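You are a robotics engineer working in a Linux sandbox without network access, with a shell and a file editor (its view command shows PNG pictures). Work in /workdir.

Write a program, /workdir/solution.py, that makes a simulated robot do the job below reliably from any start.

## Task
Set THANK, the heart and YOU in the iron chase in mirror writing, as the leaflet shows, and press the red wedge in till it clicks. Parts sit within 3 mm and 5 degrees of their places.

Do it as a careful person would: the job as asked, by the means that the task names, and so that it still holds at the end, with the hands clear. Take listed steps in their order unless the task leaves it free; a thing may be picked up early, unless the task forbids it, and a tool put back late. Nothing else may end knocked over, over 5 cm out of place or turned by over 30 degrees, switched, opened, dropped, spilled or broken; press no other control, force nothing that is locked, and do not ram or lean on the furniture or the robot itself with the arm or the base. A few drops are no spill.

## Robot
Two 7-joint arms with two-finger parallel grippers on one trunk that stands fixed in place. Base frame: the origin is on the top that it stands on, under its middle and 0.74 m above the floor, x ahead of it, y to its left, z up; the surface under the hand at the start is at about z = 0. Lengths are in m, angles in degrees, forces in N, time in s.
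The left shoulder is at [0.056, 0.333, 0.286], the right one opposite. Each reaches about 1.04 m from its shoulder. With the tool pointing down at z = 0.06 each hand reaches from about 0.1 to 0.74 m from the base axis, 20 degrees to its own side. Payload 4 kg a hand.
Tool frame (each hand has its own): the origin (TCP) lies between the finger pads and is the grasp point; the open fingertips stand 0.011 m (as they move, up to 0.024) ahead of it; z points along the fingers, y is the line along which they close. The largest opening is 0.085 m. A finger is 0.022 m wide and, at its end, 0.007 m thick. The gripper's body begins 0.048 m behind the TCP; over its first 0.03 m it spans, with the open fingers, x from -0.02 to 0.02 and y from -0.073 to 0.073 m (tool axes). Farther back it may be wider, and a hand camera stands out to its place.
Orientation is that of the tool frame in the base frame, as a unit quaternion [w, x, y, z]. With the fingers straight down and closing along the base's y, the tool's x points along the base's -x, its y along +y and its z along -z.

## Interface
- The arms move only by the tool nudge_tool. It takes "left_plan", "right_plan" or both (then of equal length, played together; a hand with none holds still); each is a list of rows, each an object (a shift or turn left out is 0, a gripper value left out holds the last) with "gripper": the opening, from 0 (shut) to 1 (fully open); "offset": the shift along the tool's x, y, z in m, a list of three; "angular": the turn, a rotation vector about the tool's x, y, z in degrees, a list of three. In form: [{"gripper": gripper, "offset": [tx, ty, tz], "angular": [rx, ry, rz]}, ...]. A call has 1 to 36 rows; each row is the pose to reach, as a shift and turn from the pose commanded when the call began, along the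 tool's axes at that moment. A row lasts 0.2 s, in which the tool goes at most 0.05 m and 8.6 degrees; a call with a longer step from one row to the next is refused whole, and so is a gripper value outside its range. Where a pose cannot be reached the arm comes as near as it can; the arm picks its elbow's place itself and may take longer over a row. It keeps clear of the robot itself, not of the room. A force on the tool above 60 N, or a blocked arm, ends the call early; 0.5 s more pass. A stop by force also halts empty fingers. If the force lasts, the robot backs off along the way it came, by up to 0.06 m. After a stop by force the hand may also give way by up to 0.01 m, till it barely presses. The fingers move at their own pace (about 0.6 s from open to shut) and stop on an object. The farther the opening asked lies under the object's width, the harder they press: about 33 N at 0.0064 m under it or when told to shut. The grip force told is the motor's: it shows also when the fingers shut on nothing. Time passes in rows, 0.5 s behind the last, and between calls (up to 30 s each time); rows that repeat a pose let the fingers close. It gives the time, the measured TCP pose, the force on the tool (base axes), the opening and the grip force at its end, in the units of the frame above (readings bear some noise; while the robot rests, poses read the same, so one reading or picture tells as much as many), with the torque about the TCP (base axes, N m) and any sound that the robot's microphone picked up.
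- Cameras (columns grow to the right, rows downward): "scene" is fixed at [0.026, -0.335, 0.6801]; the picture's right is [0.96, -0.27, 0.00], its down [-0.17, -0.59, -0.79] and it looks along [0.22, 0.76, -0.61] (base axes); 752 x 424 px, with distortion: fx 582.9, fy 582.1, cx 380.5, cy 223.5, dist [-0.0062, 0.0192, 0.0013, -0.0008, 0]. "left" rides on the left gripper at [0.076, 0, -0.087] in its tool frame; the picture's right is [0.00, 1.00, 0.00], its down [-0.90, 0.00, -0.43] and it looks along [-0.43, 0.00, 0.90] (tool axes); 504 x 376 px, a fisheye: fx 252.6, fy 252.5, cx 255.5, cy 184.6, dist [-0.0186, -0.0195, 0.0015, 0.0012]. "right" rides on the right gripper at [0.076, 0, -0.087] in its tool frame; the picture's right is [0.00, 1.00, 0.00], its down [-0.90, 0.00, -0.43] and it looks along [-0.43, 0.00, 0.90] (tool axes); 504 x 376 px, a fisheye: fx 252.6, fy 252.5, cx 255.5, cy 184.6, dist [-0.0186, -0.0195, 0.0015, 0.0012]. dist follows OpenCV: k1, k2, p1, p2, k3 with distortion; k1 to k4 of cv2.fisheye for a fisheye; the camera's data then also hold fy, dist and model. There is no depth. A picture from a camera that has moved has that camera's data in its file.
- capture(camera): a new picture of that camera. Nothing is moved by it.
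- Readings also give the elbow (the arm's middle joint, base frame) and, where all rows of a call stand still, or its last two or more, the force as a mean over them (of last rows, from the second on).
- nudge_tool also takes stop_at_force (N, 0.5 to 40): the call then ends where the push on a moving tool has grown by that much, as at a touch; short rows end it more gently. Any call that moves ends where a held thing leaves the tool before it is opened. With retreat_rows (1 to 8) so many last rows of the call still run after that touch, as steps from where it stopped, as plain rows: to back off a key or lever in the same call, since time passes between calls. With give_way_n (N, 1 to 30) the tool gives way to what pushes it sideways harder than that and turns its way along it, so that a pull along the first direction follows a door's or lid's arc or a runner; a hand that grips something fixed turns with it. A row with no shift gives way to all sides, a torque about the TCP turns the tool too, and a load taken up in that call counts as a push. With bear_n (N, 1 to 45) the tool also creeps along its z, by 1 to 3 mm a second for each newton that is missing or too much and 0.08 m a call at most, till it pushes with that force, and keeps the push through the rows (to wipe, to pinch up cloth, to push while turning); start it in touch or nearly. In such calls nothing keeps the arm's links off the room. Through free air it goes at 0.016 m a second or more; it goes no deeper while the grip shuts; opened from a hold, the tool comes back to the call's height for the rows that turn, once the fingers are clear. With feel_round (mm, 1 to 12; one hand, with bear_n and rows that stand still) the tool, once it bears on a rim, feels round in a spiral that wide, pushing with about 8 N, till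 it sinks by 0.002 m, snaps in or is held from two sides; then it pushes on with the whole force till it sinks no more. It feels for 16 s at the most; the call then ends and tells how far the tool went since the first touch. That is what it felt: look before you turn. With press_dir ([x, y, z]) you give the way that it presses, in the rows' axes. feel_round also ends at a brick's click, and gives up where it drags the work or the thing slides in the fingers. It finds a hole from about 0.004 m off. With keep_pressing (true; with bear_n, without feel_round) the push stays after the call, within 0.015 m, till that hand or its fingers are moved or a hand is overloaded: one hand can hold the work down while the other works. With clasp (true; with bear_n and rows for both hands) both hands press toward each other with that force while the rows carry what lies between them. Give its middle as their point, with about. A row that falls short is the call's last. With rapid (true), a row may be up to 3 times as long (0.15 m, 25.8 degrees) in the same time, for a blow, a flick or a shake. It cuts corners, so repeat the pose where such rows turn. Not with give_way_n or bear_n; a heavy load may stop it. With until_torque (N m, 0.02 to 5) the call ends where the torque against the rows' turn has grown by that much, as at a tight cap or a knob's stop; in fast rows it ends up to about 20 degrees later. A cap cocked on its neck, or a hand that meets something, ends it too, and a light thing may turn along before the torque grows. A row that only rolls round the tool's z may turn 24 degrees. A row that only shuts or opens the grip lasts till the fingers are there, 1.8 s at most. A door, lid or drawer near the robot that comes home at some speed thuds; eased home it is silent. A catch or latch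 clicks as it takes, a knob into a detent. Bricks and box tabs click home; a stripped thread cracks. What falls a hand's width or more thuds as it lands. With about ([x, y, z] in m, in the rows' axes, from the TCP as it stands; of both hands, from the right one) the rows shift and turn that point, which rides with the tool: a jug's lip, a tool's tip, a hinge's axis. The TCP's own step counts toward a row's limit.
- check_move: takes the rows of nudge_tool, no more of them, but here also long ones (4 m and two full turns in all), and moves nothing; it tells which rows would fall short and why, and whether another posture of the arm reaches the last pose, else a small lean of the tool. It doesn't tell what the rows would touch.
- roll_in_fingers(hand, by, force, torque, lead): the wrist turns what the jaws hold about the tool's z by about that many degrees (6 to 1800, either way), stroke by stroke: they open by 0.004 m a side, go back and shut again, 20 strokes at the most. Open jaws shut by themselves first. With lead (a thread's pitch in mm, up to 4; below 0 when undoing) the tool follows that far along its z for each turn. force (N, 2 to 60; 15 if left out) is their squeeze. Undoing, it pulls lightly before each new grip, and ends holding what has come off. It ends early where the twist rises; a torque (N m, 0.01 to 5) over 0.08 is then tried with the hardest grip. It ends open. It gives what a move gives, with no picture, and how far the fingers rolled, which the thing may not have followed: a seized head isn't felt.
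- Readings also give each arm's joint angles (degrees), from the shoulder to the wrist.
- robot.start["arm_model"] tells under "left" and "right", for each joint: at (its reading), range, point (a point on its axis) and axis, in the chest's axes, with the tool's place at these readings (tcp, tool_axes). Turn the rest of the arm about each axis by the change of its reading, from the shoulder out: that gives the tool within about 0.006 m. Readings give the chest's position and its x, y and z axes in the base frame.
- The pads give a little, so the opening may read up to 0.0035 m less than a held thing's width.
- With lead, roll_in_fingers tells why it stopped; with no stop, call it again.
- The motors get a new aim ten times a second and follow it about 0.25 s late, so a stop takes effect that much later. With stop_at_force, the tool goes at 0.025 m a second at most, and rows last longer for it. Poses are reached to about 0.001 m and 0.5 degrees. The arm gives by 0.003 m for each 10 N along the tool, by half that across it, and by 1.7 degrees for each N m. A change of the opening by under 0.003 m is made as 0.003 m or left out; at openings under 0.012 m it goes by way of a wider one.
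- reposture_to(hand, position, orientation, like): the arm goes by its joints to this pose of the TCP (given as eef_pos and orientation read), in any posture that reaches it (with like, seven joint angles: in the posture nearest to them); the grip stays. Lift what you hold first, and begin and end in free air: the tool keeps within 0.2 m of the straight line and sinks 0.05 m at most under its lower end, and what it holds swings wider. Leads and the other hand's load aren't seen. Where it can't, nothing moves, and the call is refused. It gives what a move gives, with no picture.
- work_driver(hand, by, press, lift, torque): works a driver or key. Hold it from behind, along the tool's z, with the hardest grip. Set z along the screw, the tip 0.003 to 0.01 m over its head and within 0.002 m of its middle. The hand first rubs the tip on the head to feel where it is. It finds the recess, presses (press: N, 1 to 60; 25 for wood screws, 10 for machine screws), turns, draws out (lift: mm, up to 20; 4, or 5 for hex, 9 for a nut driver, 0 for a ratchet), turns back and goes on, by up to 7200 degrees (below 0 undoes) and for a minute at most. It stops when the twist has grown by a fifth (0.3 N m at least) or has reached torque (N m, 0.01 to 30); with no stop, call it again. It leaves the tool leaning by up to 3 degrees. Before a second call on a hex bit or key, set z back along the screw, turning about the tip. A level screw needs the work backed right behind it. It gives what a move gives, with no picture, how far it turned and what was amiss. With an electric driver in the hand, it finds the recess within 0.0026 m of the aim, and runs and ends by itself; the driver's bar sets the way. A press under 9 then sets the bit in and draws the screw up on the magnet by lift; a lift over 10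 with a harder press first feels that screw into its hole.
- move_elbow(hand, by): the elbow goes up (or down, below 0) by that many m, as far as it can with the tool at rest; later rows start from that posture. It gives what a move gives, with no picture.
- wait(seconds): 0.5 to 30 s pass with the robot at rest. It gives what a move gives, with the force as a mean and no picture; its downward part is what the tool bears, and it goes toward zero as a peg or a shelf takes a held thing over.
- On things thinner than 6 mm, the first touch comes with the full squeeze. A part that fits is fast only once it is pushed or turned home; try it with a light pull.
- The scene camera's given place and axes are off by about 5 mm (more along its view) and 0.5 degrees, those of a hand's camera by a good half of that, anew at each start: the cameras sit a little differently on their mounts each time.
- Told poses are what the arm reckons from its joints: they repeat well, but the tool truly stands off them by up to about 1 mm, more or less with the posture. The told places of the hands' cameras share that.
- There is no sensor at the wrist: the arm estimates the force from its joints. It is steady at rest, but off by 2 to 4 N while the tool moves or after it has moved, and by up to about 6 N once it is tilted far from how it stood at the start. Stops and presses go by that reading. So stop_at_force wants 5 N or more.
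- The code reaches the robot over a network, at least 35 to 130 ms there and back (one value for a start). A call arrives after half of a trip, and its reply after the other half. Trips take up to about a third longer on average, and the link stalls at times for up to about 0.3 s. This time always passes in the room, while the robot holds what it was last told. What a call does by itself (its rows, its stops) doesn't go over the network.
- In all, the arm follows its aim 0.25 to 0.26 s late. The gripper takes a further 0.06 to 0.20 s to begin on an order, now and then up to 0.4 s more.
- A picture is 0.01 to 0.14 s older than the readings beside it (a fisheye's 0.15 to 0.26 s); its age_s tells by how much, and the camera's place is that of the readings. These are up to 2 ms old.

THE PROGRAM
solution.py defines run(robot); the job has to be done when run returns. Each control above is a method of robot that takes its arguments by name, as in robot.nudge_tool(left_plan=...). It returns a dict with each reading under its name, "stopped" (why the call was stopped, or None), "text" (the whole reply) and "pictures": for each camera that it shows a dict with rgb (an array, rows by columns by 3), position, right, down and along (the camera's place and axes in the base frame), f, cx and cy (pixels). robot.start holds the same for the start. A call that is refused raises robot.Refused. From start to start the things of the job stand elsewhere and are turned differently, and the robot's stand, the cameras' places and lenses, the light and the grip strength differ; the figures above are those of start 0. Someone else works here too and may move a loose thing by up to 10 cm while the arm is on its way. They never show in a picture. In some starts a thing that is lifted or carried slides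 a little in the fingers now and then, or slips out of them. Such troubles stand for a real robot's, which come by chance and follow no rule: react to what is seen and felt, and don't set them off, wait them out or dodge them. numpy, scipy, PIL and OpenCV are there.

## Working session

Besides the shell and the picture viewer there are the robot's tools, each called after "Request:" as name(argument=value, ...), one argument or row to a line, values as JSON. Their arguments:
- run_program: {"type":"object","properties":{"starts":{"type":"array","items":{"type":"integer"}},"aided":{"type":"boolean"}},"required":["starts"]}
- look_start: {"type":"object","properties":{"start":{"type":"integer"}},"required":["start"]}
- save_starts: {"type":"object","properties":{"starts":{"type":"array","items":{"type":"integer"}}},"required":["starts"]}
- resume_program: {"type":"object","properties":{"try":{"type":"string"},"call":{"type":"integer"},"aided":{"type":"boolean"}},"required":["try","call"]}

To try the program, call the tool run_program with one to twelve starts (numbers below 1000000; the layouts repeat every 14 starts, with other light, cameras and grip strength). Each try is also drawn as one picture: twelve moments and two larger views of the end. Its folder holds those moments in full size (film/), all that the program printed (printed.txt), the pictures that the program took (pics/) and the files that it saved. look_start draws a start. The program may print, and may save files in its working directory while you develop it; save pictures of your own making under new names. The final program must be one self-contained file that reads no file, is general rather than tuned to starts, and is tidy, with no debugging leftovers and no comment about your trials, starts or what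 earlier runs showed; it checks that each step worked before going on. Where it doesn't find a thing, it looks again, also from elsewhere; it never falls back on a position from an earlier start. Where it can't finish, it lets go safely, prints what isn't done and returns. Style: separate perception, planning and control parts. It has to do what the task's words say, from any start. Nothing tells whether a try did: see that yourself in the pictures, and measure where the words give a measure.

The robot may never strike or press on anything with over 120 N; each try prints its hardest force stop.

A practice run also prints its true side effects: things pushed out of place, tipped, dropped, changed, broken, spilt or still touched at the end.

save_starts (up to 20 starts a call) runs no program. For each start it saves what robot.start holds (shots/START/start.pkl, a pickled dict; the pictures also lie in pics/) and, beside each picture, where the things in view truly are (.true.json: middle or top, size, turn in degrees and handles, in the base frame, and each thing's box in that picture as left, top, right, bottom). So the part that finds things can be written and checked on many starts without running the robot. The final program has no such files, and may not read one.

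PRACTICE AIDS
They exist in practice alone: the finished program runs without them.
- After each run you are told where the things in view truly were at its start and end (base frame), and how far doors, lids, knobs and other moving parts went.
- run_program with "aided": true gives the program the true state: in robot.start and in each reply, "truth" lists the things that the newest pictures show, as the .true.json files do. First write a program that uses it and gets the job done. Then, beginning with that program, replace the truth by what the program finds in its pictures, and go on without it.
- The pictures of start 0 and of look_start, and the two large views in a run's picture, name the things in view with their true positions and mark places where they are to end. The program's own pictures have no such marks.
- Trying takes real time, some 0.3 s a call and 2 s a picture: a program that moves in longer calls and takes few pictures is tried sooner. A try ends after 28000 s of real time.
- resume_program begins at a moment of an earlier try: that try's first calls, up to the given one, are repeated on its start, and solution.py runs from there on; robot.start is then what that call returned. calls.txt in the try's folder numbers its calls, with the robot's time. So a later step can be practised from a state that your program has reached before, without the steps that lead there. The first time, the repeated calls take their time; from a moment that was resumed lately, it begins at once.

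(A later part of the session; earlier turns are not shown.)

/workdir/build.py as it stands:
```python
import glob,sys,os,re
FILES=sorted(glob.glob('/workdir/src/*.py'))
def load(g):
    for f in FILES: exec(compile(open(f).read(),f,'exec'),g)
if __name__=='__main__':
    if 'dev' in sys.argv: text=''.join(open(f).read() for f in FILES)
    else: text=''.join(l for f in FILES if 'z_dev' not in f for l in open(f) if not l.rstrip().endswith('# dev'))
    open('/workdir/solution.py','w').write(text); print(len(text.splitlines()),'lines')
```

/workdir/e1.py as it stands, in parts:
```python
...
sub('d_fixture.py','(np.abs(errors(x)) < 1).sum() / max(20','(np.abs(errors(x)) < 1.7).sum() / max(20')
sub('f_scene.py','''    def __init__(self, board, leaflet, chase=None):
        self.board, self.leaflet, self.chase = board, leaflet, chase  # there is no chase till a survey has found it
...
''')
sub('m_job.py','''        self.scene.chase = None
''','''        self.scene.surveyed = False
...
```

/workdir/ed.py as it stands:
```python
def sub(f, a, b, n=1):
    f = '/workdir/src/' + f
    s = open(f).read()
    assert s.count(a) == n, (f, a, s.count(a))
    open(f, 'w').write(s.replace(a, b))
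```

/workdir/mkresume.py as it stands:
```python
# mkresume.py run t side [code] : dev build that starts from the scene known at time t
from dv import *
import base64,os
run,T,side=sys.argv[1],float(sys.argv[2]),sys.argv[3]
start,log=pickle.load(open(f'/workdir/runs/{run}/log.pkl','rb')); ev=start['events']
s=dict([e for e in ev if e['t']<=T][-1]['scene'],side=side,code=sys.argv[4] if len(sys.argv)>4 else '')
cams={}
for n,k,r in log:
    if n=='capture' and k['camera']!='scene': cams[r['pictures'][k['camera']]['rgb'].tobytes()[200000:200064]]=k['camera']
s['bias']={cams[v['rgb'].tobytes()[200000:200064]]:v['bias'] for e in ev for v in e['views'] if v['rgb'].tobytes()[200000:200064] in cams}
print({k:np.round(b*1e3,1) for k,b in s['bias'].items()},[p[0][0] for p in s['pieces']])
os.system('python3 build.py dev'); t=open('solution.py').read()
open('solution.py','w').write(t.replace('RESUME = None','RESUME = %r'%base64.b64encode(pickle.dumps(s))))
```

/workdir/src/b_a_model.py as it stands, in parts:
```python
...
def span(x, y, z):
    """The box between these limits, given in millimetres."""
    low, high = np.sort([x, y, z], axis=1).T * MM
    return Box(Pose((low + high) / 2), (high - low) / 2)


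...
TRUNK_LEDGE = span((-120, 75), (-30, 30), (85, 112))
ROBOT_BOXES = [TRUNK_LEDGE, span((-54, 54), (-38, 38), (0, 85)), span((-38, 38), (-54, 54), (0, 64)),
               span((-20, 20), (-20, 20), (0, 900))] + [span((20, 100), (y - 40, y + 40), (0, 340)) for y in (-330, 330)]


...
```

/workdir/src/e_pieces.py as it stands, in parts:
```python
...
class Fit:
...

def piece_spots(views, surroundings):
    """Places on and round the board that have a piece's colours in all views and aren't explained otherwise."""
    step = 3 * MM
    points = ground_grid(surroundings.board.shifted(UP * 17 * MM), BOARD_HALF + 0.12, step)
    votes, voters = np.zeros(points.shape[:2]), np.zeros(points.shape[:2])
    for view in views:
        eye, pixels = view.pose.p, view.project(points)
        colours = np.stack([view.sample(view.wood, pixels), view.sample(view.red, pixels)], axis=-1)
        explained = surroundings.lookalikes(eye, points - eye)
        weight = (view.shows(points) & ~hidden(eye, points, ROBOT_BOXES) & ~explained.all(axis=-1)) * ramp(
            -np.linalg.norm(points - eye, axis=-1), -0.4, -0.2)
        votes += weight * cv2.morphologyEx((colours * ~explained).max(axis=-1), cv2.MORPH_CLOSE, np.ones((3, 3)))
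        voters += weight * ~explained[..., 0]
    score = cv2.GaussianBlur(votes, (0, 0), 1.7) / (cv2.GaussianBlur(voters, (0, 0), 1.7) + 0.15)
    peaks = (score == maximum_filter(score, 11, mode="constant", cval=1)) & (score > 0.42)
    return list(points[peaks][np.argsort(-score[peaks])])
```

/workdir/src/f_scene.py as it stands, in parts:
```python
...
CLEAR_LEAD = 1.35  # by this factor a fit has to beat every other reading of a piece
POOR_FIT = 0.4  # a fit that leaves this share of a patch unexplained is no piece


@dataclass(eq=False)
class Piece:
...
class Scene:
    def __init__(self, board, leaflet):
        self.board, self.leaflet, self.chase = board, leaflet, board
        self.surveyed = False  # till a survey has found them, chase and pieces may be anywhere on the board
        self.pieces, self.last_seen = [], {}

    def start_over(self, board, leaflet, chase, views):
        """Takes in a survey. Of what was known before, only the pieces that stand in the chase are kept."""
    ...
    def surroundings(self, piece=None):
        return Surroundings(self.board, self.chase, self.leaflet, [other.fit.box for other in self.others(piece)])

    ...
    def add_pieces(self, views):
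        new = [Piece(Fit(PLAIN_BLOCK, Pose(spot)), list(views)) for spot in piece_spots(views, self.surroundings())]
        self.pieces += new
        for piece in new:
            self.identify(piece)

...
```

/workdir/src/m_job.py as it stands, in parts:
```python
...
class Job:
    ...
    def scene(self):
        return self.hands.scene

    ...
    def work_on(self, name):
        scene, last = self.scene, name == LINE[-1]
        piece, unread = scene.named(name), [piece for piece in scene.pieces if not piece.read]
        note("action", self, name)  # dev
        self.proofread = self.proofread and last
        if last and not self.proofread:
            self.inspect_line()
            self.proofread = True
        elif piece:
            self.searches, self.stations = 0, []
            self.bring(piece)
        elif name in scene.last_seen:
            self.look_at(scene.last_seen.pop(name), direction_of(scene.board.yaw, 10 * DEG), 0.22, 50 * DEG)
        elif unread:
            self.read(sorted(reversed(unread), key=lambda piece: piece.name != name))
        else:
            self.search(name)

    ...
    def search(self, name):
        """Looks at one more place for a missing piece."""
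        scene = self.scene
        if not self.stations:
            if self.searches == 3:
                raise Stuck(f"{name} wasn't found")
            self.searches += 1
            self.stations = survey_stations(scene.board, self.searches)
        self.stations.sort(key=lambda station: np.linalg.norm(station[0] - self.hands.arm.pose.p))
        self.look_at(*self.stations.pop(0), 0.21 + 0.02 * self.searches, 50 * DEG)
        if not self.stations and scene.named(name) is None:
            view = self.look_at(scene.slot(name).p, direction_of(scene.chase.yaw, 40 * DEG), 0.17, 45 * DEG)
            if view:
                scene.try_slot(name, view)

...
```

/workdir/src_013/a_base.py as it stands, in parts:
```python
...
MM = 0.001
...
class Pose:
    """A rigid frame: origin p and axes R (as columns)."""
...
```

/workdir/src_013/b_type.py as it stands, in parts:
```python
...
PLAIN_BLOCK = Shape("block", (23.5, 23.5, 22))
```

```bash
cd /workdir && export OMP_NUM_THREADS=1 OPENBLAS_NUM_THREADS=1 && python3 - <<'E'
from ed import sub
sub('e_pieces.py','def piece_spots(views, surroundings):','def piece_spots(views, surroundings, margin):')
sub('e_pieces.py','BOARD_HALF + 0.12, step)','BOARD_HALF + margin, step)')
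sub('f_scene.py','''        self.pieces, self.last_seen = [], {}
''','''        self.pieces, self.last_seen = [], {}
        self.margin = NEAR_BOARD  # how far beyond the board pieces are looked for
''')
sub('f_scene.py','''        new = [Piece(Fit(PLAIN_BLOCK, Pose(spot)), list(views)) for spot in piece_spots(views, self.surroundings())]
''','''        new = [Piece(Fit(PLAIN_BLOCK, Pose(spot)), list(views))
               for spot in piece_spots(views, self.surroundings(), self.margin)]
''')
sub('f_scene.py','''is no piece
''','''is no piece
NEAR_BOARD = 0.12
''')
sub('m_job.py','''            self.searches, self.stations = 0, []
''','''            self.searches, self.stations, scene.margin = 0, [], NEAR_BOARD
''')
sub('m_job.py','''            self.searches += 1
''','''            self.searches += 1
            scene.margin += 20 * MM
''')
sub('b_a_model.py','''ROBOT_BOXES = [TRUNK_LEDGE, span((-54, 54), (-38, 38), (0, 85)), span((-38, 38), (-54, 54), (0, 64)),
               span((-20, 20), (-20, 20), (0, 900))] + [span((20, 100), (y - 40, y + 40), (0, 340)) for y in (-330, 330)]''','''ROBOT_BOXES = [TRUNK_LEDGE, span((-54, 54), (-38, 38), (0, 85)), span((-38, 38), (-54, 54), (0, 64)),
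               span((-20, 20), (-20, 20), (0, 900)),
               span((20, 100), (290, 370), (0, 340)), span((20, 100), (-370, -290), (0, 340))]''')
E
awk '$2>104 && $2<112' runs/020_start75/calls.txt; python3 mkresume.py 020_start75 109 right "job.proofread=False; job.surveys=1; [setattr(p,'read',True) for p in sc.pieces if p.name=='T']"
```

```text
53 108.5 s nudge_tool
54 108.5 s capture
55 111.5 s check_move
2177 lines
{'right': array([ 0.9,  0.9,  0.4, -4. ,  5.7, -2.1, -0.4,  0.3, -0.4]), 'left': array([-1.2,  1.1,  2.8, -0.8,  0. , -1.6,  0.4, -0.3,  0.3])} ['wedge', 'heart', 'U', 'Y', 'K', 'O', 'S', 'E', 'N', 'H', 'A', 'T']
```

Request:
resume_program(
  try="020_start75",
  call=54,
)

```text
start 75: the program ran to its end; ended at 730 s after 479 calls; force stops 0; side effects: none; picture: runs/021_start75/film.png
truly, at the start (base frame, m): letter t block middle [0.117, 0.052, 0.012], turned -13.0 degrees; letter h block middle [0.278, 0.071, 0.021], turned 47.0 degrees; letter a block middle [0.368, 0.016, 0.021], turned 15.0 degrees; letter n block middle [0.273, 0.46, 0.021], turned 34.0 degrees; letter k block middle [0.198, 0.595, 0.021], turned 149.0 degrees; heart block middle [0.326, 0.485, 0.021], turned -87.0 degrees; letter y block middle [0.163, 0.323, 0.021], turned 164.0 degrees; letter o block middle [0.171, 0.478, 0.021], turned 24.0 degrees; letter u block middle [0.13, 0.197, 0.01], turned 102.0 degrees; locking wedge middle [0.171, 0.239, 0.019], turned -109.0 degrees; letter s block middle [0.326, 0.115, 0.021], turned -87.0 degrees; letter e block middle [0.261, 0.555, 0.021], turned -2.0 degrees; wood type leaflet middle [0.5, 0.3, 0.133], turned -90.0 degrees; crystal middle [0.756, 0.556, 0.17], turned -65.0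 degrees; crystal middle [0.754, 0.631, 0.18], turned -126.0 degrees; yellow rainbow t-shirt middle [0.294, -0.249, 0.033], its own corners (two of the hem, then the upper outer ends) [[0.228, -0.252, 0.002], [0.284, -0.254, 0.001], [0.322, -0.347, 0.001], [0.236, -0.171, 0.006]], the middle of its top edge [0.377, -0.255, 0.002], 20% lying open
truly, at the end (base frame, m): letter t block middle [0.256, 0.202, 0.026], turned -90.0 degrees; letter h block middle [0.256, 0.222, 0.026], turned 90.0 degrees; letter a block middle [0.256, 0.245, 0.026], turned -90.0 degrees; letter n block middle [0.256, 0.267, 0.026], turned 90.0 degrees; letter k block middle [0.256, 0.289, 0.026], turned -90.0 degrees; heart block middle [0.256, 0.312, 0.026], turned -90.0 degrees; letter y block middle [0.256, 0.336, 0.026], turned -90.0 degrees; letter o block middle [0.256, 0.358, 0.026], turned -90.0 degrees; letter u block middle [0.256, 0.378, 0.026], turned -90.0 degrees; locking wedge middle [0.256, 0.398, 0.024], turned -90.0 degrees; yellow rainbow t-shirt middle [0.294, -0.249, 0.033], its own corners (two of the hem, then the upper outer ends) [[0.228, -0.252, 0.002], [0.284, -0.254, 0.001], [0.322, -0.347, 0.001], [0.236, -0.171, 0.006]], the middle of its top edge [0.377, -0.255, 0.002], 20% lying open; letter e block middle [0.261, 0.555, 0.021], turned -2.0 degrees; iron chase middle [0.256, 0.3, 0.017], turned -90.0 degrees; wood type project board middle [0.276, 0.3, 0.005], turned -90.0 degrees
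The line is set and the wedge has clicked in.
```

```bash
cd /workdir && export OMP_NUM_THREADS=1 OPENBLAS_NUM_THREADS=1 && cut -c1-170 runs/021_start75/log.txt | head -24; python3 build.py dev; for s in 70 71 73 76 77; do echo "== $s"; grep -c check: runs/020_start$s/log.txt; grep -h "pressed" runs/020_start$s/log.txt | tail -1 | cut -c1-120; grep -h "stopped" runs/020_start$s/log.txt | grep -v "changed by as much" | cut -c1-200; grep -h "SLID\|gone\|missed" runs/020_start$s/log.txt | cut -c1-100; done; python3 lint.py
```

```text
108 action: --- T pieces w?hU?YKOSEN?HAT
118 step: T[74.0, -29.0, 12.0] up[0.0, 0.0, 1.0] y-13 L0 right w28 tilt 30>30 to T[186.0, 15.0, 20.0] up[0.0, 0.0, 1.0] y-30 L9
122 confirm: T d[-1.9, 0.2, 0.0] r[0.0, 0.0, 4.0] miss0.06 vis1.00
122 identify: T[73.0, -29.0, 12.0] up[0.0, 0.0, 1.0] y-10 L0 n1 miss0.06 rival Y 1.56
128 picked: T err[0.3, 0.2, 0.3] short0.3 w28.0
131 hold: T best[-1.5, 0.0, 2.0] ratio 3.85 firm 29
135 stopped: right [0.1, 0.2, 2.1] F[-0.3, -0.9, -4.0] stopped in row 10 (right hand): the force on the tool changed by as much as was asked; the commanded pose now 
135 touch: err[0.1, 0.2, 0.1] a0.4 F[-0.3, -0.9, -4.0] [] 
138 confirm: T d[-1.3, 0.7, 0.0] r[0.0, -0.0, 1.4] miss0.03 vis0.93
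138 identify: T[185.0, 17.0, 20.0] up[-0.0, 0.0, 1.0] y-30 L9 n1 miss0.03 rival T 2.21
138 action: --- T pieces w?hU?YKOSEN?HAT
138 step: T[185.0, 17.0, 20.0] up[0.0, -0.0, 1.0] y-30 L9 right w28 tilt 0>0 to T[256.0, 202.0, 26.0] up[0.0, 0.0, 1.0] y-90 L14
146 confirm: T d[1.7, -0.2, -0.0] r[-0.0, 0.0, -0.8] miss0.02 vis0.95
146 identify: T[186.0, 16.0, 20.0] up[-0.0, 0.0, 1.0] y-30 L9 n2 miss0.04 rival T 2.54
152 picked: T err[0.5, 0.1, 0.6] short0.8 w28.0
156 hold: T best[-0.0, 0.0, 2.0] ratio 4.20 firm 20
156 chase: d[0.0, 0.2, 0.0] r[0.0, 0.0, -0.1] share1.00
160 over rim: err[0.3, 0.4, 1.1] a0.5 F[1.2, 0.2, -1.6] [] 
162 entry: err[0.3, 0.3, 0.4] a0.4 F[1.5, 0.7, -2.1] [0.0, 0.0025] 
163 slid: err[0.4, 0.2, 0.4] a0.4 F[0.9, 0.2, -1.9] [] 
166 confirm: T d[-1.5, -0.4, 0.0] r[0.0, 0.0, 0.6] miss0.04 vis0.92
166 identify: T[256.0, 204.0, 26.0] up[-0.0, -0.0, 1.0] y-90 L14 n1 miss0.04 rival Y 5.05
166 action: --- H pieces w?hU?YKOSEN?HAT
166 step: H[278.0, 71.0, 20.0] up[0.0, 0.0, 1.0] y47 L9 right w28 tilt 0>0 to H[256.0, 223.0, 25.0] up[0.0, 0.0, 1.0] y90 L14
2177 lines
== 70
0
812 pressed: err[-0.2, 0.1, 0.6] a0.8 F[0.3, 0.5, 15.3] [-0.1, 0.2, 13.9] snap
163 stopped: right [-29.9, -8.3, 1.5] F[-0.1, 1.0, 0.1] stopped in row 6 (right hand): the held thing left the tool; the commanded pose is now the measured one
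153 gone: U[230.0, 119.0, 20.0] up[0.0, 0.0, 1.0] y13 L9 0.22
== 71
13
744 pressed: err[0.1, -0.1, 0.9] a0.4 F[-1.6, -0.7, 14.9] [-0.5, -0.2, 13.0] snap
103 stopped: right [-6.4, -84.3, -0.3] F[0.0, 0.3, 0.7] stopped in row 6 (right hand): the held thing left the tool; the commanded pose is now the measured one
368 gone: A[353.0, -87.0, 20.0] up[0.0, 0.0, 1.0] y150 L9 0.17
== 73
36
770 pressed: err[-0.1, -0.0, 0.4] a1.4 F[0.7, 0.9, 18.9] [-0.6, 2.2, 18.4] snap
363 stopped: left [-1.1, 0.1, -0.4] F[0.7, -0.5, 0.5] stopped in row 18 (left hand): the held thing left the tool; the commanded pose is now the measured one
584 stopped: right [-51.3, -112.3, 1.1] F[0.7, -1.3, -0.9] stopped in row 4 (right hand): the held thing left the tool; the commanded pose is now the measured one
772 stopped: right [0.1, -0.6, -40.5] F[0.7, -0.6, -0.4] None
== 76
0
741 pressed: err[0.4, -0.1, 1.1] a1.1 F[0.3, 1.7, 17.3] [0.0, 0.1, 17.6] snap
356 stopped: right [1.5, 0.0, -1.1] F[0.8, 0.9, -0.8] stopped in row 23 (right hand): the held thing left the tool; the commanded pose is now the measured one
106 gone: T[180.0, -43.0, 12.0] up[0.0, 0.0, 1.0] y59 L0 0.17
245 hold: N best[-0.0, -0.0, 6.0] ratio 0.56 firm 54 SLID
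== 77
0
842 pressed: err[-0.2, -0.0, 0.8] a0.4 F[1.0, 1.3, 8.5] [0.6, 0.3, 9.1] snap
undefined set()
unused ['__getattr__', 'os', 'time']
unknown attrs set()
long [2111, 2118, 2121, 2126, 2128, 2130, 2135, 2136, 2142, 2143, 2146, 2147, 2155, 2158, 2165]
```

Request:
run_program(
  starts=[78,79,80,81,82,83,91,92],
)

```text
start 78: the program ran to its end; ended at 625 s after 422 calls; force stops 0; side effects: none; picture: runs/022_start78/film.png
truly, at the start (base frame, m): letter t block middle [0.239, -0.103, 0.021], turned -97.0 degrees; letter h block middle [0.13, 0.123, 0.011], turned 176.0 degrees; letter a block middle [0.14, 0.008, 0.016], turned 43.0 degrees; letter n block middle [0.374, 0.467, 0.021], turned -57.0 degrees; letter k block middle [0.183, 0.361, 0.021], turned 5.0 degrees; heart block middle [0.33, 0.299, 0.021], turned -50.0 degrees; letter y block middle [0.324, 0.425, 0.021], turned 33.0 degrees; letter o block middle [0.245, 0.398, 0.021], turned -75.0 degrees; letter u block middle [0.289, -0.03, 0.021], turned -119.0 degrees; locking wedge middle [0.173, 0.295, 0.019], turned 128.0 degrees; pebble middle [0.722, 0.681, 0.199], turned -150.0 degrees; crystal middle [0.754, 0.531, 0.18], turned -126.0 degrees; pebble middle [0.722, 0.68, 0.182], turned 140.0 degrees; pebble middle [0.722, 0.68, 0.166], turned 70.0 degrees; pebble middle [0.751, 0.659, 0.198], turned 50.0 degrees; pebble jar lid middle [0.75, 0.69, 0.265], turned -90.0 degrees
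truly, at the end (base frame, m): letter t block middle [0.255, 0.102, 0.026], turned -90.0 degrees; letter h block middle [0.255, 0.122, 0.026], turned 90.0 degrees; letter a block middle [0.255, 0.144, 0.026], turned -90.0 degrees; letter n block middle [0.255, 0.167, 0.026], turned 90.0 degrees; letter k block middle [0.255, 0.188, 0.026], turned -90.0 degrees; heart block middle [0.255, 0.212, 0.026], turned -90.0 degrees; letter y block middle [0.255, 0.236, 0.026], turned -90.0 degrees; letter o block middle [0.255, 0.258, 0.026], turned -90.0 degrees; letter u block middle [0.255, 0.278, 0.026], turned -91.0 degrees; locking wedge middle [0.256, 0.298, 0.024], turned 89.0 degrees; yellow rainbow t-shirt middle [0.294, -0.349, 0.033], its own corners (two of the hem, then the upper outer ends) [[0.228, -0.352, 0.002], [0.284, -0.354, 0.001], [0.322, -0.447, 0.001], [0.236, -0.271, 0.006]], the middle of its top edge [0.377, -0.355, 0.002], 20% lying open; letter e block middle [0.261, 0.455, 0.021], turned -2.0 degrees; letter s block middle [0.326, 0.015, 0.021], turned -87.0 degrees
The line is set and the wedge has clicked in.

start 79: the program ran to its end; ended at 521 s after 370 calls; force stops 0; side effects: none; picture: runs/022_start79/film.png
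truly, at the start (base frame, m): letter t block middle [0.127, 0.008, 0.012], turned 170.0 degrees; letter h block middle [0.13, 0.348, 0.011], turned -11.0 degrees; letter a block middle [0.324, 0.074, 0.021], turned -103.0 degrees; letter n block middle [0.2, 0.337, 0.021], turned -177.0 degrees; letter k block middle [0.2, 0.148, 0.021], turned -12.0 degrees; heart block middle [0.351, 0.167, 0.021], turned -71.0 degrees; letter y block middle [0.28, 0.454, 0.021], turned -144.0 degrees; letter o block middle [0.185, 0.428, 0.021], turned 99.0 degrees; letter u block middle [0.296, 0.016, 0.021], turned -72.0 degrees; locking wedge middle [0.392, 0.012, 0.019], turned -128.0 degrees; letter s block middle [0.326, 0.115, 0.021], turned -87.0 degrees; letter e block middle [0.261, 0.555, 0.021], turned -2.0 degrees; crystal middle [0.754, 0.631, 0.18], turned -126.0 degrees; pebble middle [0.722, 0.781, 0.199], turned -150.0 degrees; pebble middle [0.722, 0.78, 0.182], turned 140.0 degrees; pebble middle [0.722, 0.78, 0.166], turned 70.0 degrees
truly, at the end (base frame, m): letter t block middle [0.256, 0.202, 0.026], turned -90.0 degrees; letter h block middle [0.256, 0.222, 0.026], turned -90.0 degrees; letter a block middle [0.256, 0.244, 0.026], turned -90.0 degrees; letter n block middle [0.256, 0.267, 0.026], turned -90.0 degrees; letter k block middle [0.256, 0.288, 0.026], turned -90.0 degrees; heart block middle [0.256, 0.312, 0.026], turned -90.0 degrees; letter y block middle [0.256, 0.336, 0.026], turned -90.0 degrees; letter o block middle [0.256, 0.358, 0.026], turned 90.0 degrees; letter u block middle [0.256, 0.378, 0.026], turned -90.0 degrees; locking wedge middle [0.256, 0.398, 0.024], turned -90.0 degrees; yellow rainbow t-shirt middle [0.294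, -0.249, 0.033], its own corners (two of the hem, then the upper outer ends) [[0.228, -0.252, 0.002], [0.284, -0.254, 0.001], [0.322, -0.347, 0.001], [0.236, -0.171, 0.006]], the middle of its top edge [0.377, -0.255, 0.002], 20% lying open; letter e block middle [0.261, 0.555, 0.021], turned -2.0 degrees; iron chase middle [0.256, 0.3, 0.017], turned -90.0 degrees; wood type project board middle [0.276, 0.3, 0.005], turned -90.0 degrees
Going on after a mishap: the arm was stopped on its way.
The line is set and the wedge has clicked in.

start 80: the program ran to its end; ended at 723 s after 473 calls; force stops 0; side effects: none; picture: runs/022_start80/film.png
truly, at the start (base frame, m): letter t block middle [0.202, 0.071, 0.021], turned 148.0 degrees; letter h block middle [0.302, 0.071, 0.021], turned -5.0 degrees; letter a block middle [0.201, 0.146, 0.021], turned -155.0 degrees; letter n block middle [0.169, 0.35, 0.021], turned 18.0 degrees; letter k block middle [0.161, 0.294, 0.021], turned -99.0 degrees; heart block middle [0.355, 0.475, 0.021], turned 142.0 degrees; letter y block middle [0.39, 0.619, 0.018], turned -150.0 degrees; letter o block middle [0.236, 0.483, 0.021], turned -161.0 degrees; letter u block middle [0.295, -0.035, 0.01], turned -56.0 degrees; locking wedge middle [0.332, 0.004, 0.019], turned 164.0 degrees; letter s block middle [0.326, 0.115, 0.021], turned -87.0 degrees; crystal middle [0.756, 0.556, 0.17], turned -65.0 degrees; wood type leaflet middle [0.5, 0.3, 0.133], turned -90.0 degrees; crystal middle [0.754, 0.631, 0.18], turned -126.0 degrees; crystal middle [0.757, 0.441, 0.167], turned -157.0 degrees; letter e block middle [0.261, 0.555, 0.021], turned -2.0 degrees
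truly, at the end (base frame, m): letter t block middle [0.256, 0.202, 0.026], turned -90.0 degrees; letter h block middle [0.256, 0.222, 0.026], turned 90.0 degrees; letter a block middle [0.256, 0.245, 0.026], turned -90.0 degrees; letter n block middle [0.256, 0.267, 0.026], turned 90.0 degrees; letter k block middle [0.256, 0.289, 0.026], turned -90.0 degrees; heart block middle [0.256, 0.312, 0.026], turned -90.0 degrees; letter y block middle [0.256, 0.336, 0.026], turned -90.0 degrees; letter o block middle [0.256, 0.358, 0.026], turned 90.0 degrees; letter u block middle [0.256, 0.379, 0.026], turned -90.0 degrees; locking wedge middle [0.256, 0.398, 0.024], turned -90.0 degrees; yellow rainbow t-shirt middle [0.294, -0.249, 0.033], its own corners (two of the hem, then the upper outer ends) [[0.228, -0.252, 0.002], [0.284, -0.254, 0.001], [0.322, -0.347, 0.001], [0.236, -0.171, 0.006]], the middle of its top edge [0.377, -0.255, 0.002], 20% lying open; letter e block middle [0.261, 0.555, 0.021], turned -2.0 degrees; iron chase middle [0.256, 0.3, 0.017], turned -90.0 degrees; wood type project board middle [0.276, 0.3, 0.005], turned -90.0 degrees
The line is set and the wedge has clicked in.

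start 81: the program ran to its end; ended at 582 s after 415 calls; force stops 0; side effects: none; picture: runs/022_start81/film.png
truly, at the start (base frame, m): letter t block middle [0.255, 0.005, 0.021], turned -36.0 degrees; letter h block middle [0.395, 0.009, 0.021], turned 137.0 degrees; letter a block middle [0.144, 0.184, 0.016], turned -92.0 degrees; letter n block middle [0.348, 0.623, 0.016], turned -177.0 degrees; letter k block middle [0.294, 0.604, 0.021], turned 108.0 degrees; heart block middle [0.326, 0.485, 0.021], turned -87.0 degrees; letter y block middle [0.181, 0.295, 0.021], turned 145.0 degrees; letter o block middle [0.183, 0.608, 0.021], turned -113.0 degrees; letter u block middle [0.35, -0.006, 0.021], turned -85.0 degrees; locking wedge middle [0.246, 0.116, 0.019], turned -160.0 degrees; letter s block middle [0.326, 0.115, 0.021], turned -87.0 degrees; wood type leaflet middle [0.5, 0.3, 0.133], turned -90.0 degrees; letter e block middle [0.261, 0.555, 0.021], turned -2.0 degrees; wood type project board middle [0.276, 0.3, 0.005], turned -90.0 degrees; iron chase middle [0.256, 0.3, 0.017], turned -90.0 degrees; yellow rainbow t-shirt middle [0.294, -0.249, 0.033], its own corners (two of the hem, then the upper outer ends) [[0.228, -0.252, 0.002], [0.284, -0.254, 0.001], [0.322, -0.347, 0.001], [0.236, -0.171, 0.006]], the middle of its top edge [0.377, -0.255, 0.002], 20% lying open
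truly, at the end (base frame, m): letter t block middle [0.256, 0.202, 0.026], turned -90.0 degrees; letter h block middle [0.256, 0.222, 0.026], turned -90.0 degrees; letter a block middle [0.257, 0.244, 0.026], turned -90.0 degrees; letter n block middle [0.256, 0.267, 0.026], turned -90.0 degrees; letter k block middle [0.256, 0.288, 0.026], turned -90.0 degrees; heart block middle [0.256, 0.312, 0.026], turned -90.0 degrees; letter y block middle [0.256, 0.336, 0.026], turned -90.0 degrees; letter o block middle [0.256, 0.357, 0.026], turned 90.0 degrees; letter u block middle [0.256, 0.378, 0.026], turned -90.0 degrees; locking wedge middle [0.257, 0.398, 0.024], turned -90.0 degrees; yellow rainbow t-shirt middle [0.294, -0.249, 0.033], its own corners (two of the hem, then the upper outer ends) [[0.228, -0.252, 0.002], [0.284, -0.254, 0.001], [0.322, -0.347, 0.001], [0.236, -0.171, 0.006]], the middle of its top edge [0.377, -0.255, 0.002], 20% lying open; letter e block middle [0.261, 0.555, 0.021], turned -2.0 degrees; iron chase middle [0.256, 0.299, 0.017], turned -90.0 degrees; wood type project board middle [0.276, 0.3, 0.005], turned -90.0 degrees
Going on after a mishap: N slipped out of the fingers.
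The line is set and the wedge has clicked in.

start 82: the program ran to its end; ended at 714 s after 482 calls; force stops 0; side effects: none; picture: runs/022_start82/film.png
truly, at the start (base frame, m): letter t block middle [0.218, 0.012, 0.021], turned -25.0 degrees; letter h block middle [0.177, 0.275, 0.021], turned 25.0 degrees; letter a block middle [0.127, 0.083, 0.012], turned -146.0 degrees; letter n block middle [0.196, 0.399, 0.021], turned -134.0 degrees; letter k block middle [0.199, 0.217, 0.021], turned 152.0 degrees; heart block middle [0.37, 0.52, 0.021], turned 30.0 degrees; letter y block middle [0.312, 0.593, 0.021], turned 134.0 degrees; letter o block middle [0.175, 0.344, 0.021], turned 42.0 degrees; letter u block middle [0.214, 0.092, 0.021], turned -71.0 degrees; locking wedge middle [0.224, 0.154, 0.019], turned -114.0 degrees; wood type leaflet middle [0.5, 0.3, 0.133], turned -90.0 degrees; letter s block middle [0.326, 0.115, 0.021], turned -87.0 degrees; letter e block middle [0.261, 0.555, 0.021], turned -2.0 degrees; iron chase middle [0.256, 0.3, 0.017], turned -90.0 degrees; wood type project board middle [0.276, 0.3, 0.005], turned -90.0 degrees; yellow rainbow t-shirt middle [0.294, -0.249, 0.033], its own corners (two of the hem, then the upper outer ends) [[0.228, -0.252, 0.002], [0.284, -0.254, 0.001], [0.322, -0.347, 0.001], [0.236, -0.171, 0.006]], the middle of its top edge [0.377, -0.255, 0.002], 20% lying open
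truly, at the end (base frame, m): letter t block middle [0.256, 0.202, 0.026], turned -90.0 degrees; letter h block middle [0.256, 0.222, 0.026], turned 90.0 degrees; letter a block middle [0.256, 0.245, 0.026], turned -90.0 degrees; letter n block middle [0.256, 0.267, 0.026], turned 90.0 degrees; letter k block middle [0.256, 0.289, 0.026], turned -90.0 degrees; heart block middle [0.256, 0.312, 0.026], turned -90.0 degrees; letter y block middle [0.256, 0.336, 0.026], turned -90.0 degrees; letter o block middle [0.256, 0.358, 0.026], turned -90.0 degrees; letter u block middle [0.256, 0.378, 0.026], turned -90.0 degrees; locking wedge middle [0.256, 0.398, 0.024], turned -90.0 degrees; yellow rainbow t-shirt middle [0.294, -0.249, 0.033], its own corners (two of the hem, then the upper outer ends) [[0.228, -0.252, 0.002], [0.284, -0.254, 0.001], [0.322, -0.347, 0.001], [0.236, -0.171, 0.006]], the middle of its top edge [0.377, -0.255, 0.002], 20% lying open; letter e block middle [0.261, 0.555, 0.021], turned -2.0 degrees; iron chase middle [0.256, 0.3, 0.017], turned -90.0 degrees; wood type project board middle [0.276, 0.3, 0.005], turned -90.0 degrees
The grasp of T missed.
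The line is set and the wedge has clicked in.

start 83: the program ran to its end; ended at 593 s after 442 calls; force stops 0; side effects: none; picture: runs/022_start83/film.png
truly, at the start (base frame, m): letter t block middle [0.16, 0.035, 0.021], turned 139.0 degrees; letter h block middle [0.228, 0.087, 0.021], turned 27.0 degrees; letter a block middle [0.319, -0.007, 0.021], turned -105.0 degrees; letter n block middle [0.18, 0.623, 0.017], turned -135.0 degrees; letter k block middle [0.174, 0.355, 0.021], turned -33.0 degrees; heart block middle [0.329, 0.436, 0.021], turned 150.0 degrees; letter y block middle [0.323, 0.598, 0.021], turned 159.0 degrees; letter o block middle [0.165, 0.411, 0.021], turned 71.0 degrees; letter u block middle [0.194, 0.266, 0.021], turned -106.0 degrees; locking wedge middle [0.189, 0.172, 0.019], turned 132.0 degrees; letter e block middle [0.261, 0.555, 0.021], turned -2.0 degrees; wood type leaflet middle [0.5, 0.3, 0.133], turned -90.0 degrees; letter s block middle [0.326, 0.115, 0.021], turned -87.0 degrees; wood type project board middle [0.276, 0.3, 0.005], turned -90.0 degrees; iron chase middle [0.256, 0.3, 0.017], turned -90.0 degrees
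truly, at the end (base frame, m): letter t block middle [0.257, 0.202, 0.026], turned -90.0 degrees; letter h block middle [0.256, 0.222, 0.026], turned -90.0 degrees; letter a block middle [0.256, 0.244, 0.026], turned -90.0 degrees; letter n block middle [0.256, 0.267, 0.026], turned 90.0 degrees; letter k block middle [0.256, 0.288, 0.026], turned -90.0 degrees; heart block middle [0.257, 0.312, 0.026], turned -90.0 degrees; letter y block middle [0.256, 0.336, 0.026], turned -90.0 degrees; letter o block middle [0.257, 0.358, 0.026], turned -90.0 degrees; letter u block middle [0.257, 0.378, 0.026], turned -90.0 degrees; locking wedge middle [0.256, 0.398, 0.024], turned 90.0 degrees; yellow rainbow t-shirt middle [0.294, -0.249, 0.033], its own corners (two of the hem, then the upper outer ends) [[0.228, -0.252, 0.002], [0.284, -0.254, 0.001], [0.322, -0.347, 0.001], [0.237, -0.171, 0.006]], the middle of its top edge [0.377, -0.255, 0.002], 20% lying open; letter e block middle [0.261, 0.555, 0.021], turned -2.0 degrees; iron chase middle [0.256, 0.3, 0.017], turned -90.0 degrees; wood type project board middle [0.276, 0.3, 0.005], turned -90.0 degrees
Going on after a mishap: T slipped out of the fingers.
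The line is set and the wedge has clicked in.

start 91: the program ran to its end; ended at 982 s after 627 calls; force stops 0; side effects: none; picture: runs/022_start91/film.png
truly, at the start (base frame, m): letter t block middle [0.242, -0.056, 0.021], turned 24.0 degrees; letter h block middle [0.141, 0.173, 0.016], turned 105.0 degrees; letter a block middle [0.129, 0.058, 0.014], turned -81.0 degrees; letter n block middle [0.211, 0.535, 0.011], turned 120.0 degrees; letter k block middle [0.143, 0.232, 0.012], turned -11.0 degrees; heart block middle [0.334, 0.248, 0.021], turned -132.0 degrees; letter y block middle [0.134, 0.298, 0.011], turned -118.0 degrees; letter o block middle [0.201, 0.389, 0.021], turned 136.0 degrees; letter u block middle [0.241, 0.022, 0.021], turned -71.0 degrees; locking wedge middle [0.131, 0.097, 0.009], turned 11.0 degrees; letter s block middle [0.326, 0.015, 0.021], turned -87.0 degrees; letter e block middle [0.261, 0.455, 0.021], turned -2.0 degrees; wood type leaflet middle [0.5, 0.2, 0.133], turned -90.0 degrees; iron chase middle [0.256, 0.2, 0.017], turned -90.0 degrees; wood type project board middle [0.276, 0.2, 0.005], turned -90.0 degrees; crystal middle [0.754, 0.531, 0.18], turned -126.0 degrees
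truly, at the end (base frame, m): letter t block middle [0.256, 0.102, 0.026], turned -90.0 degrees; letter h block middle [0.256, 0.122, 0.026], turned -90.0 degrees; letter a block middle [0.256, 0.144, 0.026], turned -90.0 degrees; letter n block middle [0.256, 0.167, 0.026], turned 90.0 degrees; letter k block middle [0.256, 0.188, 0.026], turned -90.0 degrees; heart block middle [0.256, 0.212, 0.026], turned -90.0 degrees; letter y block middle [0.256, 0.237, 0.026], turned -90.0 degrees; letter o block middle [0.256, 0.258, 0.026], turned 90.0 degrees; letter u block middle [0.256, 0.279, 0.026], turned -90.0 degrees; locking wedge middle [0.256, 0.298, 0.024], turned 90.0 degrees; yellow rainbow t-shirt middle [0.294, -0.349, 0.033], its own corners (two of the hem, then the upper outer ends) [[0.228, -0.352, 0.002], [0.284, -0.354, 0.001], [0.322, -0.447, 0.001], [0.236, -0.271, 0.006]], the middle of its top edge [0.377, -0.355, 0.002], 20% lying open; letter e block middle [0.261, 0.455, 0.021], turned -2.0 degrees; letter s block middle [0.326, 0.015, 0.021], turned -87.0 degrees
Going on after a mishap: wedge slipped out of the fingers.
Going on after a mishap: wedge slipped out of the fingers.
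The grasp of wedge missed.
The line is set and the wedge has clicked in.

start 92: the program ran to its end; ended at 656 s after 438 calls; force stops 0; side effects: none; picture: runs/022_start92/film.png
truly, at the start (base frame, m): letter t block middle [0.239, -0.103, 0.021], turned -97.0 degrees; letter h block middle [0.13, 0.123, 0.011], turned 176.0 degrees; letter a block middle [0.14, 0.008, 0.016], turned 43.0 degrees; letter n block middle [0.374, 0.467, 0.021], turned -57.0 degrees; letter k block middle [0.183, 0.361, 0.021], turned 5.0 degrees; heart block middle [0.33, 0.299, 0.021], turned -50.0 degrees; letter y block middle [0.324, 0.425, 0.021], turned 33.0 degrees; letter o block middle [0.245, 0.398, 0.021], turned -75.0 degrees; letter u block middle [0.289, -0.03, 0.021], turned -119.0 degrees; locking wedge middle [0.173, 0.295, 0.019], turned 128.0 degrees; letter s block middle [0.326, 0.015, 0.021], turned -87.0 degrees; wood type leaflet middle [0.5, 0.2, 0.133], turned -90.0 degrees; pebble middle [0.722, 0.681, 0.199], turned -150.0 degrees; pebble middle [0.722, 0.68, 0.182], turned 140.0 degrees; pebble middle [0.722, 0.68, 0.166], turned 70.0 degrees; pebble middle [0.733, 0.714, 0.2], turned 170.0 degrees
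truly, at the end (base frame, m): letter t block middle [0.256, 0.102, 0.026], turned -90.0 degrees; letter h block middle [0.256, 0.122, 0.026], turned 90.0 degrees; letter a block middle [0.256, 0.145, 0.026], turned -90.0 degrees; letter n block middle [0.256, 0.167, 0.026], turned 90.0 degrees; letter k block middle [0.256, 0.189, 0.026], turned -90.0 degrees; heart block middle [0.256, 0.212, 0.026], turned -90.0 degrees; letter y block middle [0.256, 0.236, 0.026], turned -90.0 degrees; letter o block middle [0.256, 0.258, 0.026], turned -90.0 degrees; letter u block middle [0.256, 0.279, 0.026], turned -90.0 degrees; locking wedge middle [0.256, 0.298, 0.024], turned 90.0 degrees; yellow rainbow t-shirt middle [0.294, -0.349, 0.033], its own corners (two of the hem, then the upper outer ends) [[0.228, -0.352, 0.002], [0.284, -0.354, 0.001], [0.322, -0.447, 0.001], [0.236, -0.271, 0.006]], the middle of its top edge [0.377, -0.355, 0.002], 20% lying open; letter e block middle [0.261, 0.455, 0.021], turned -2.0 degrees; letter s block middle [0.326, 0.015, 0.021], turned -87.0 degrees
The line is set and the wedge has clicked in.
```

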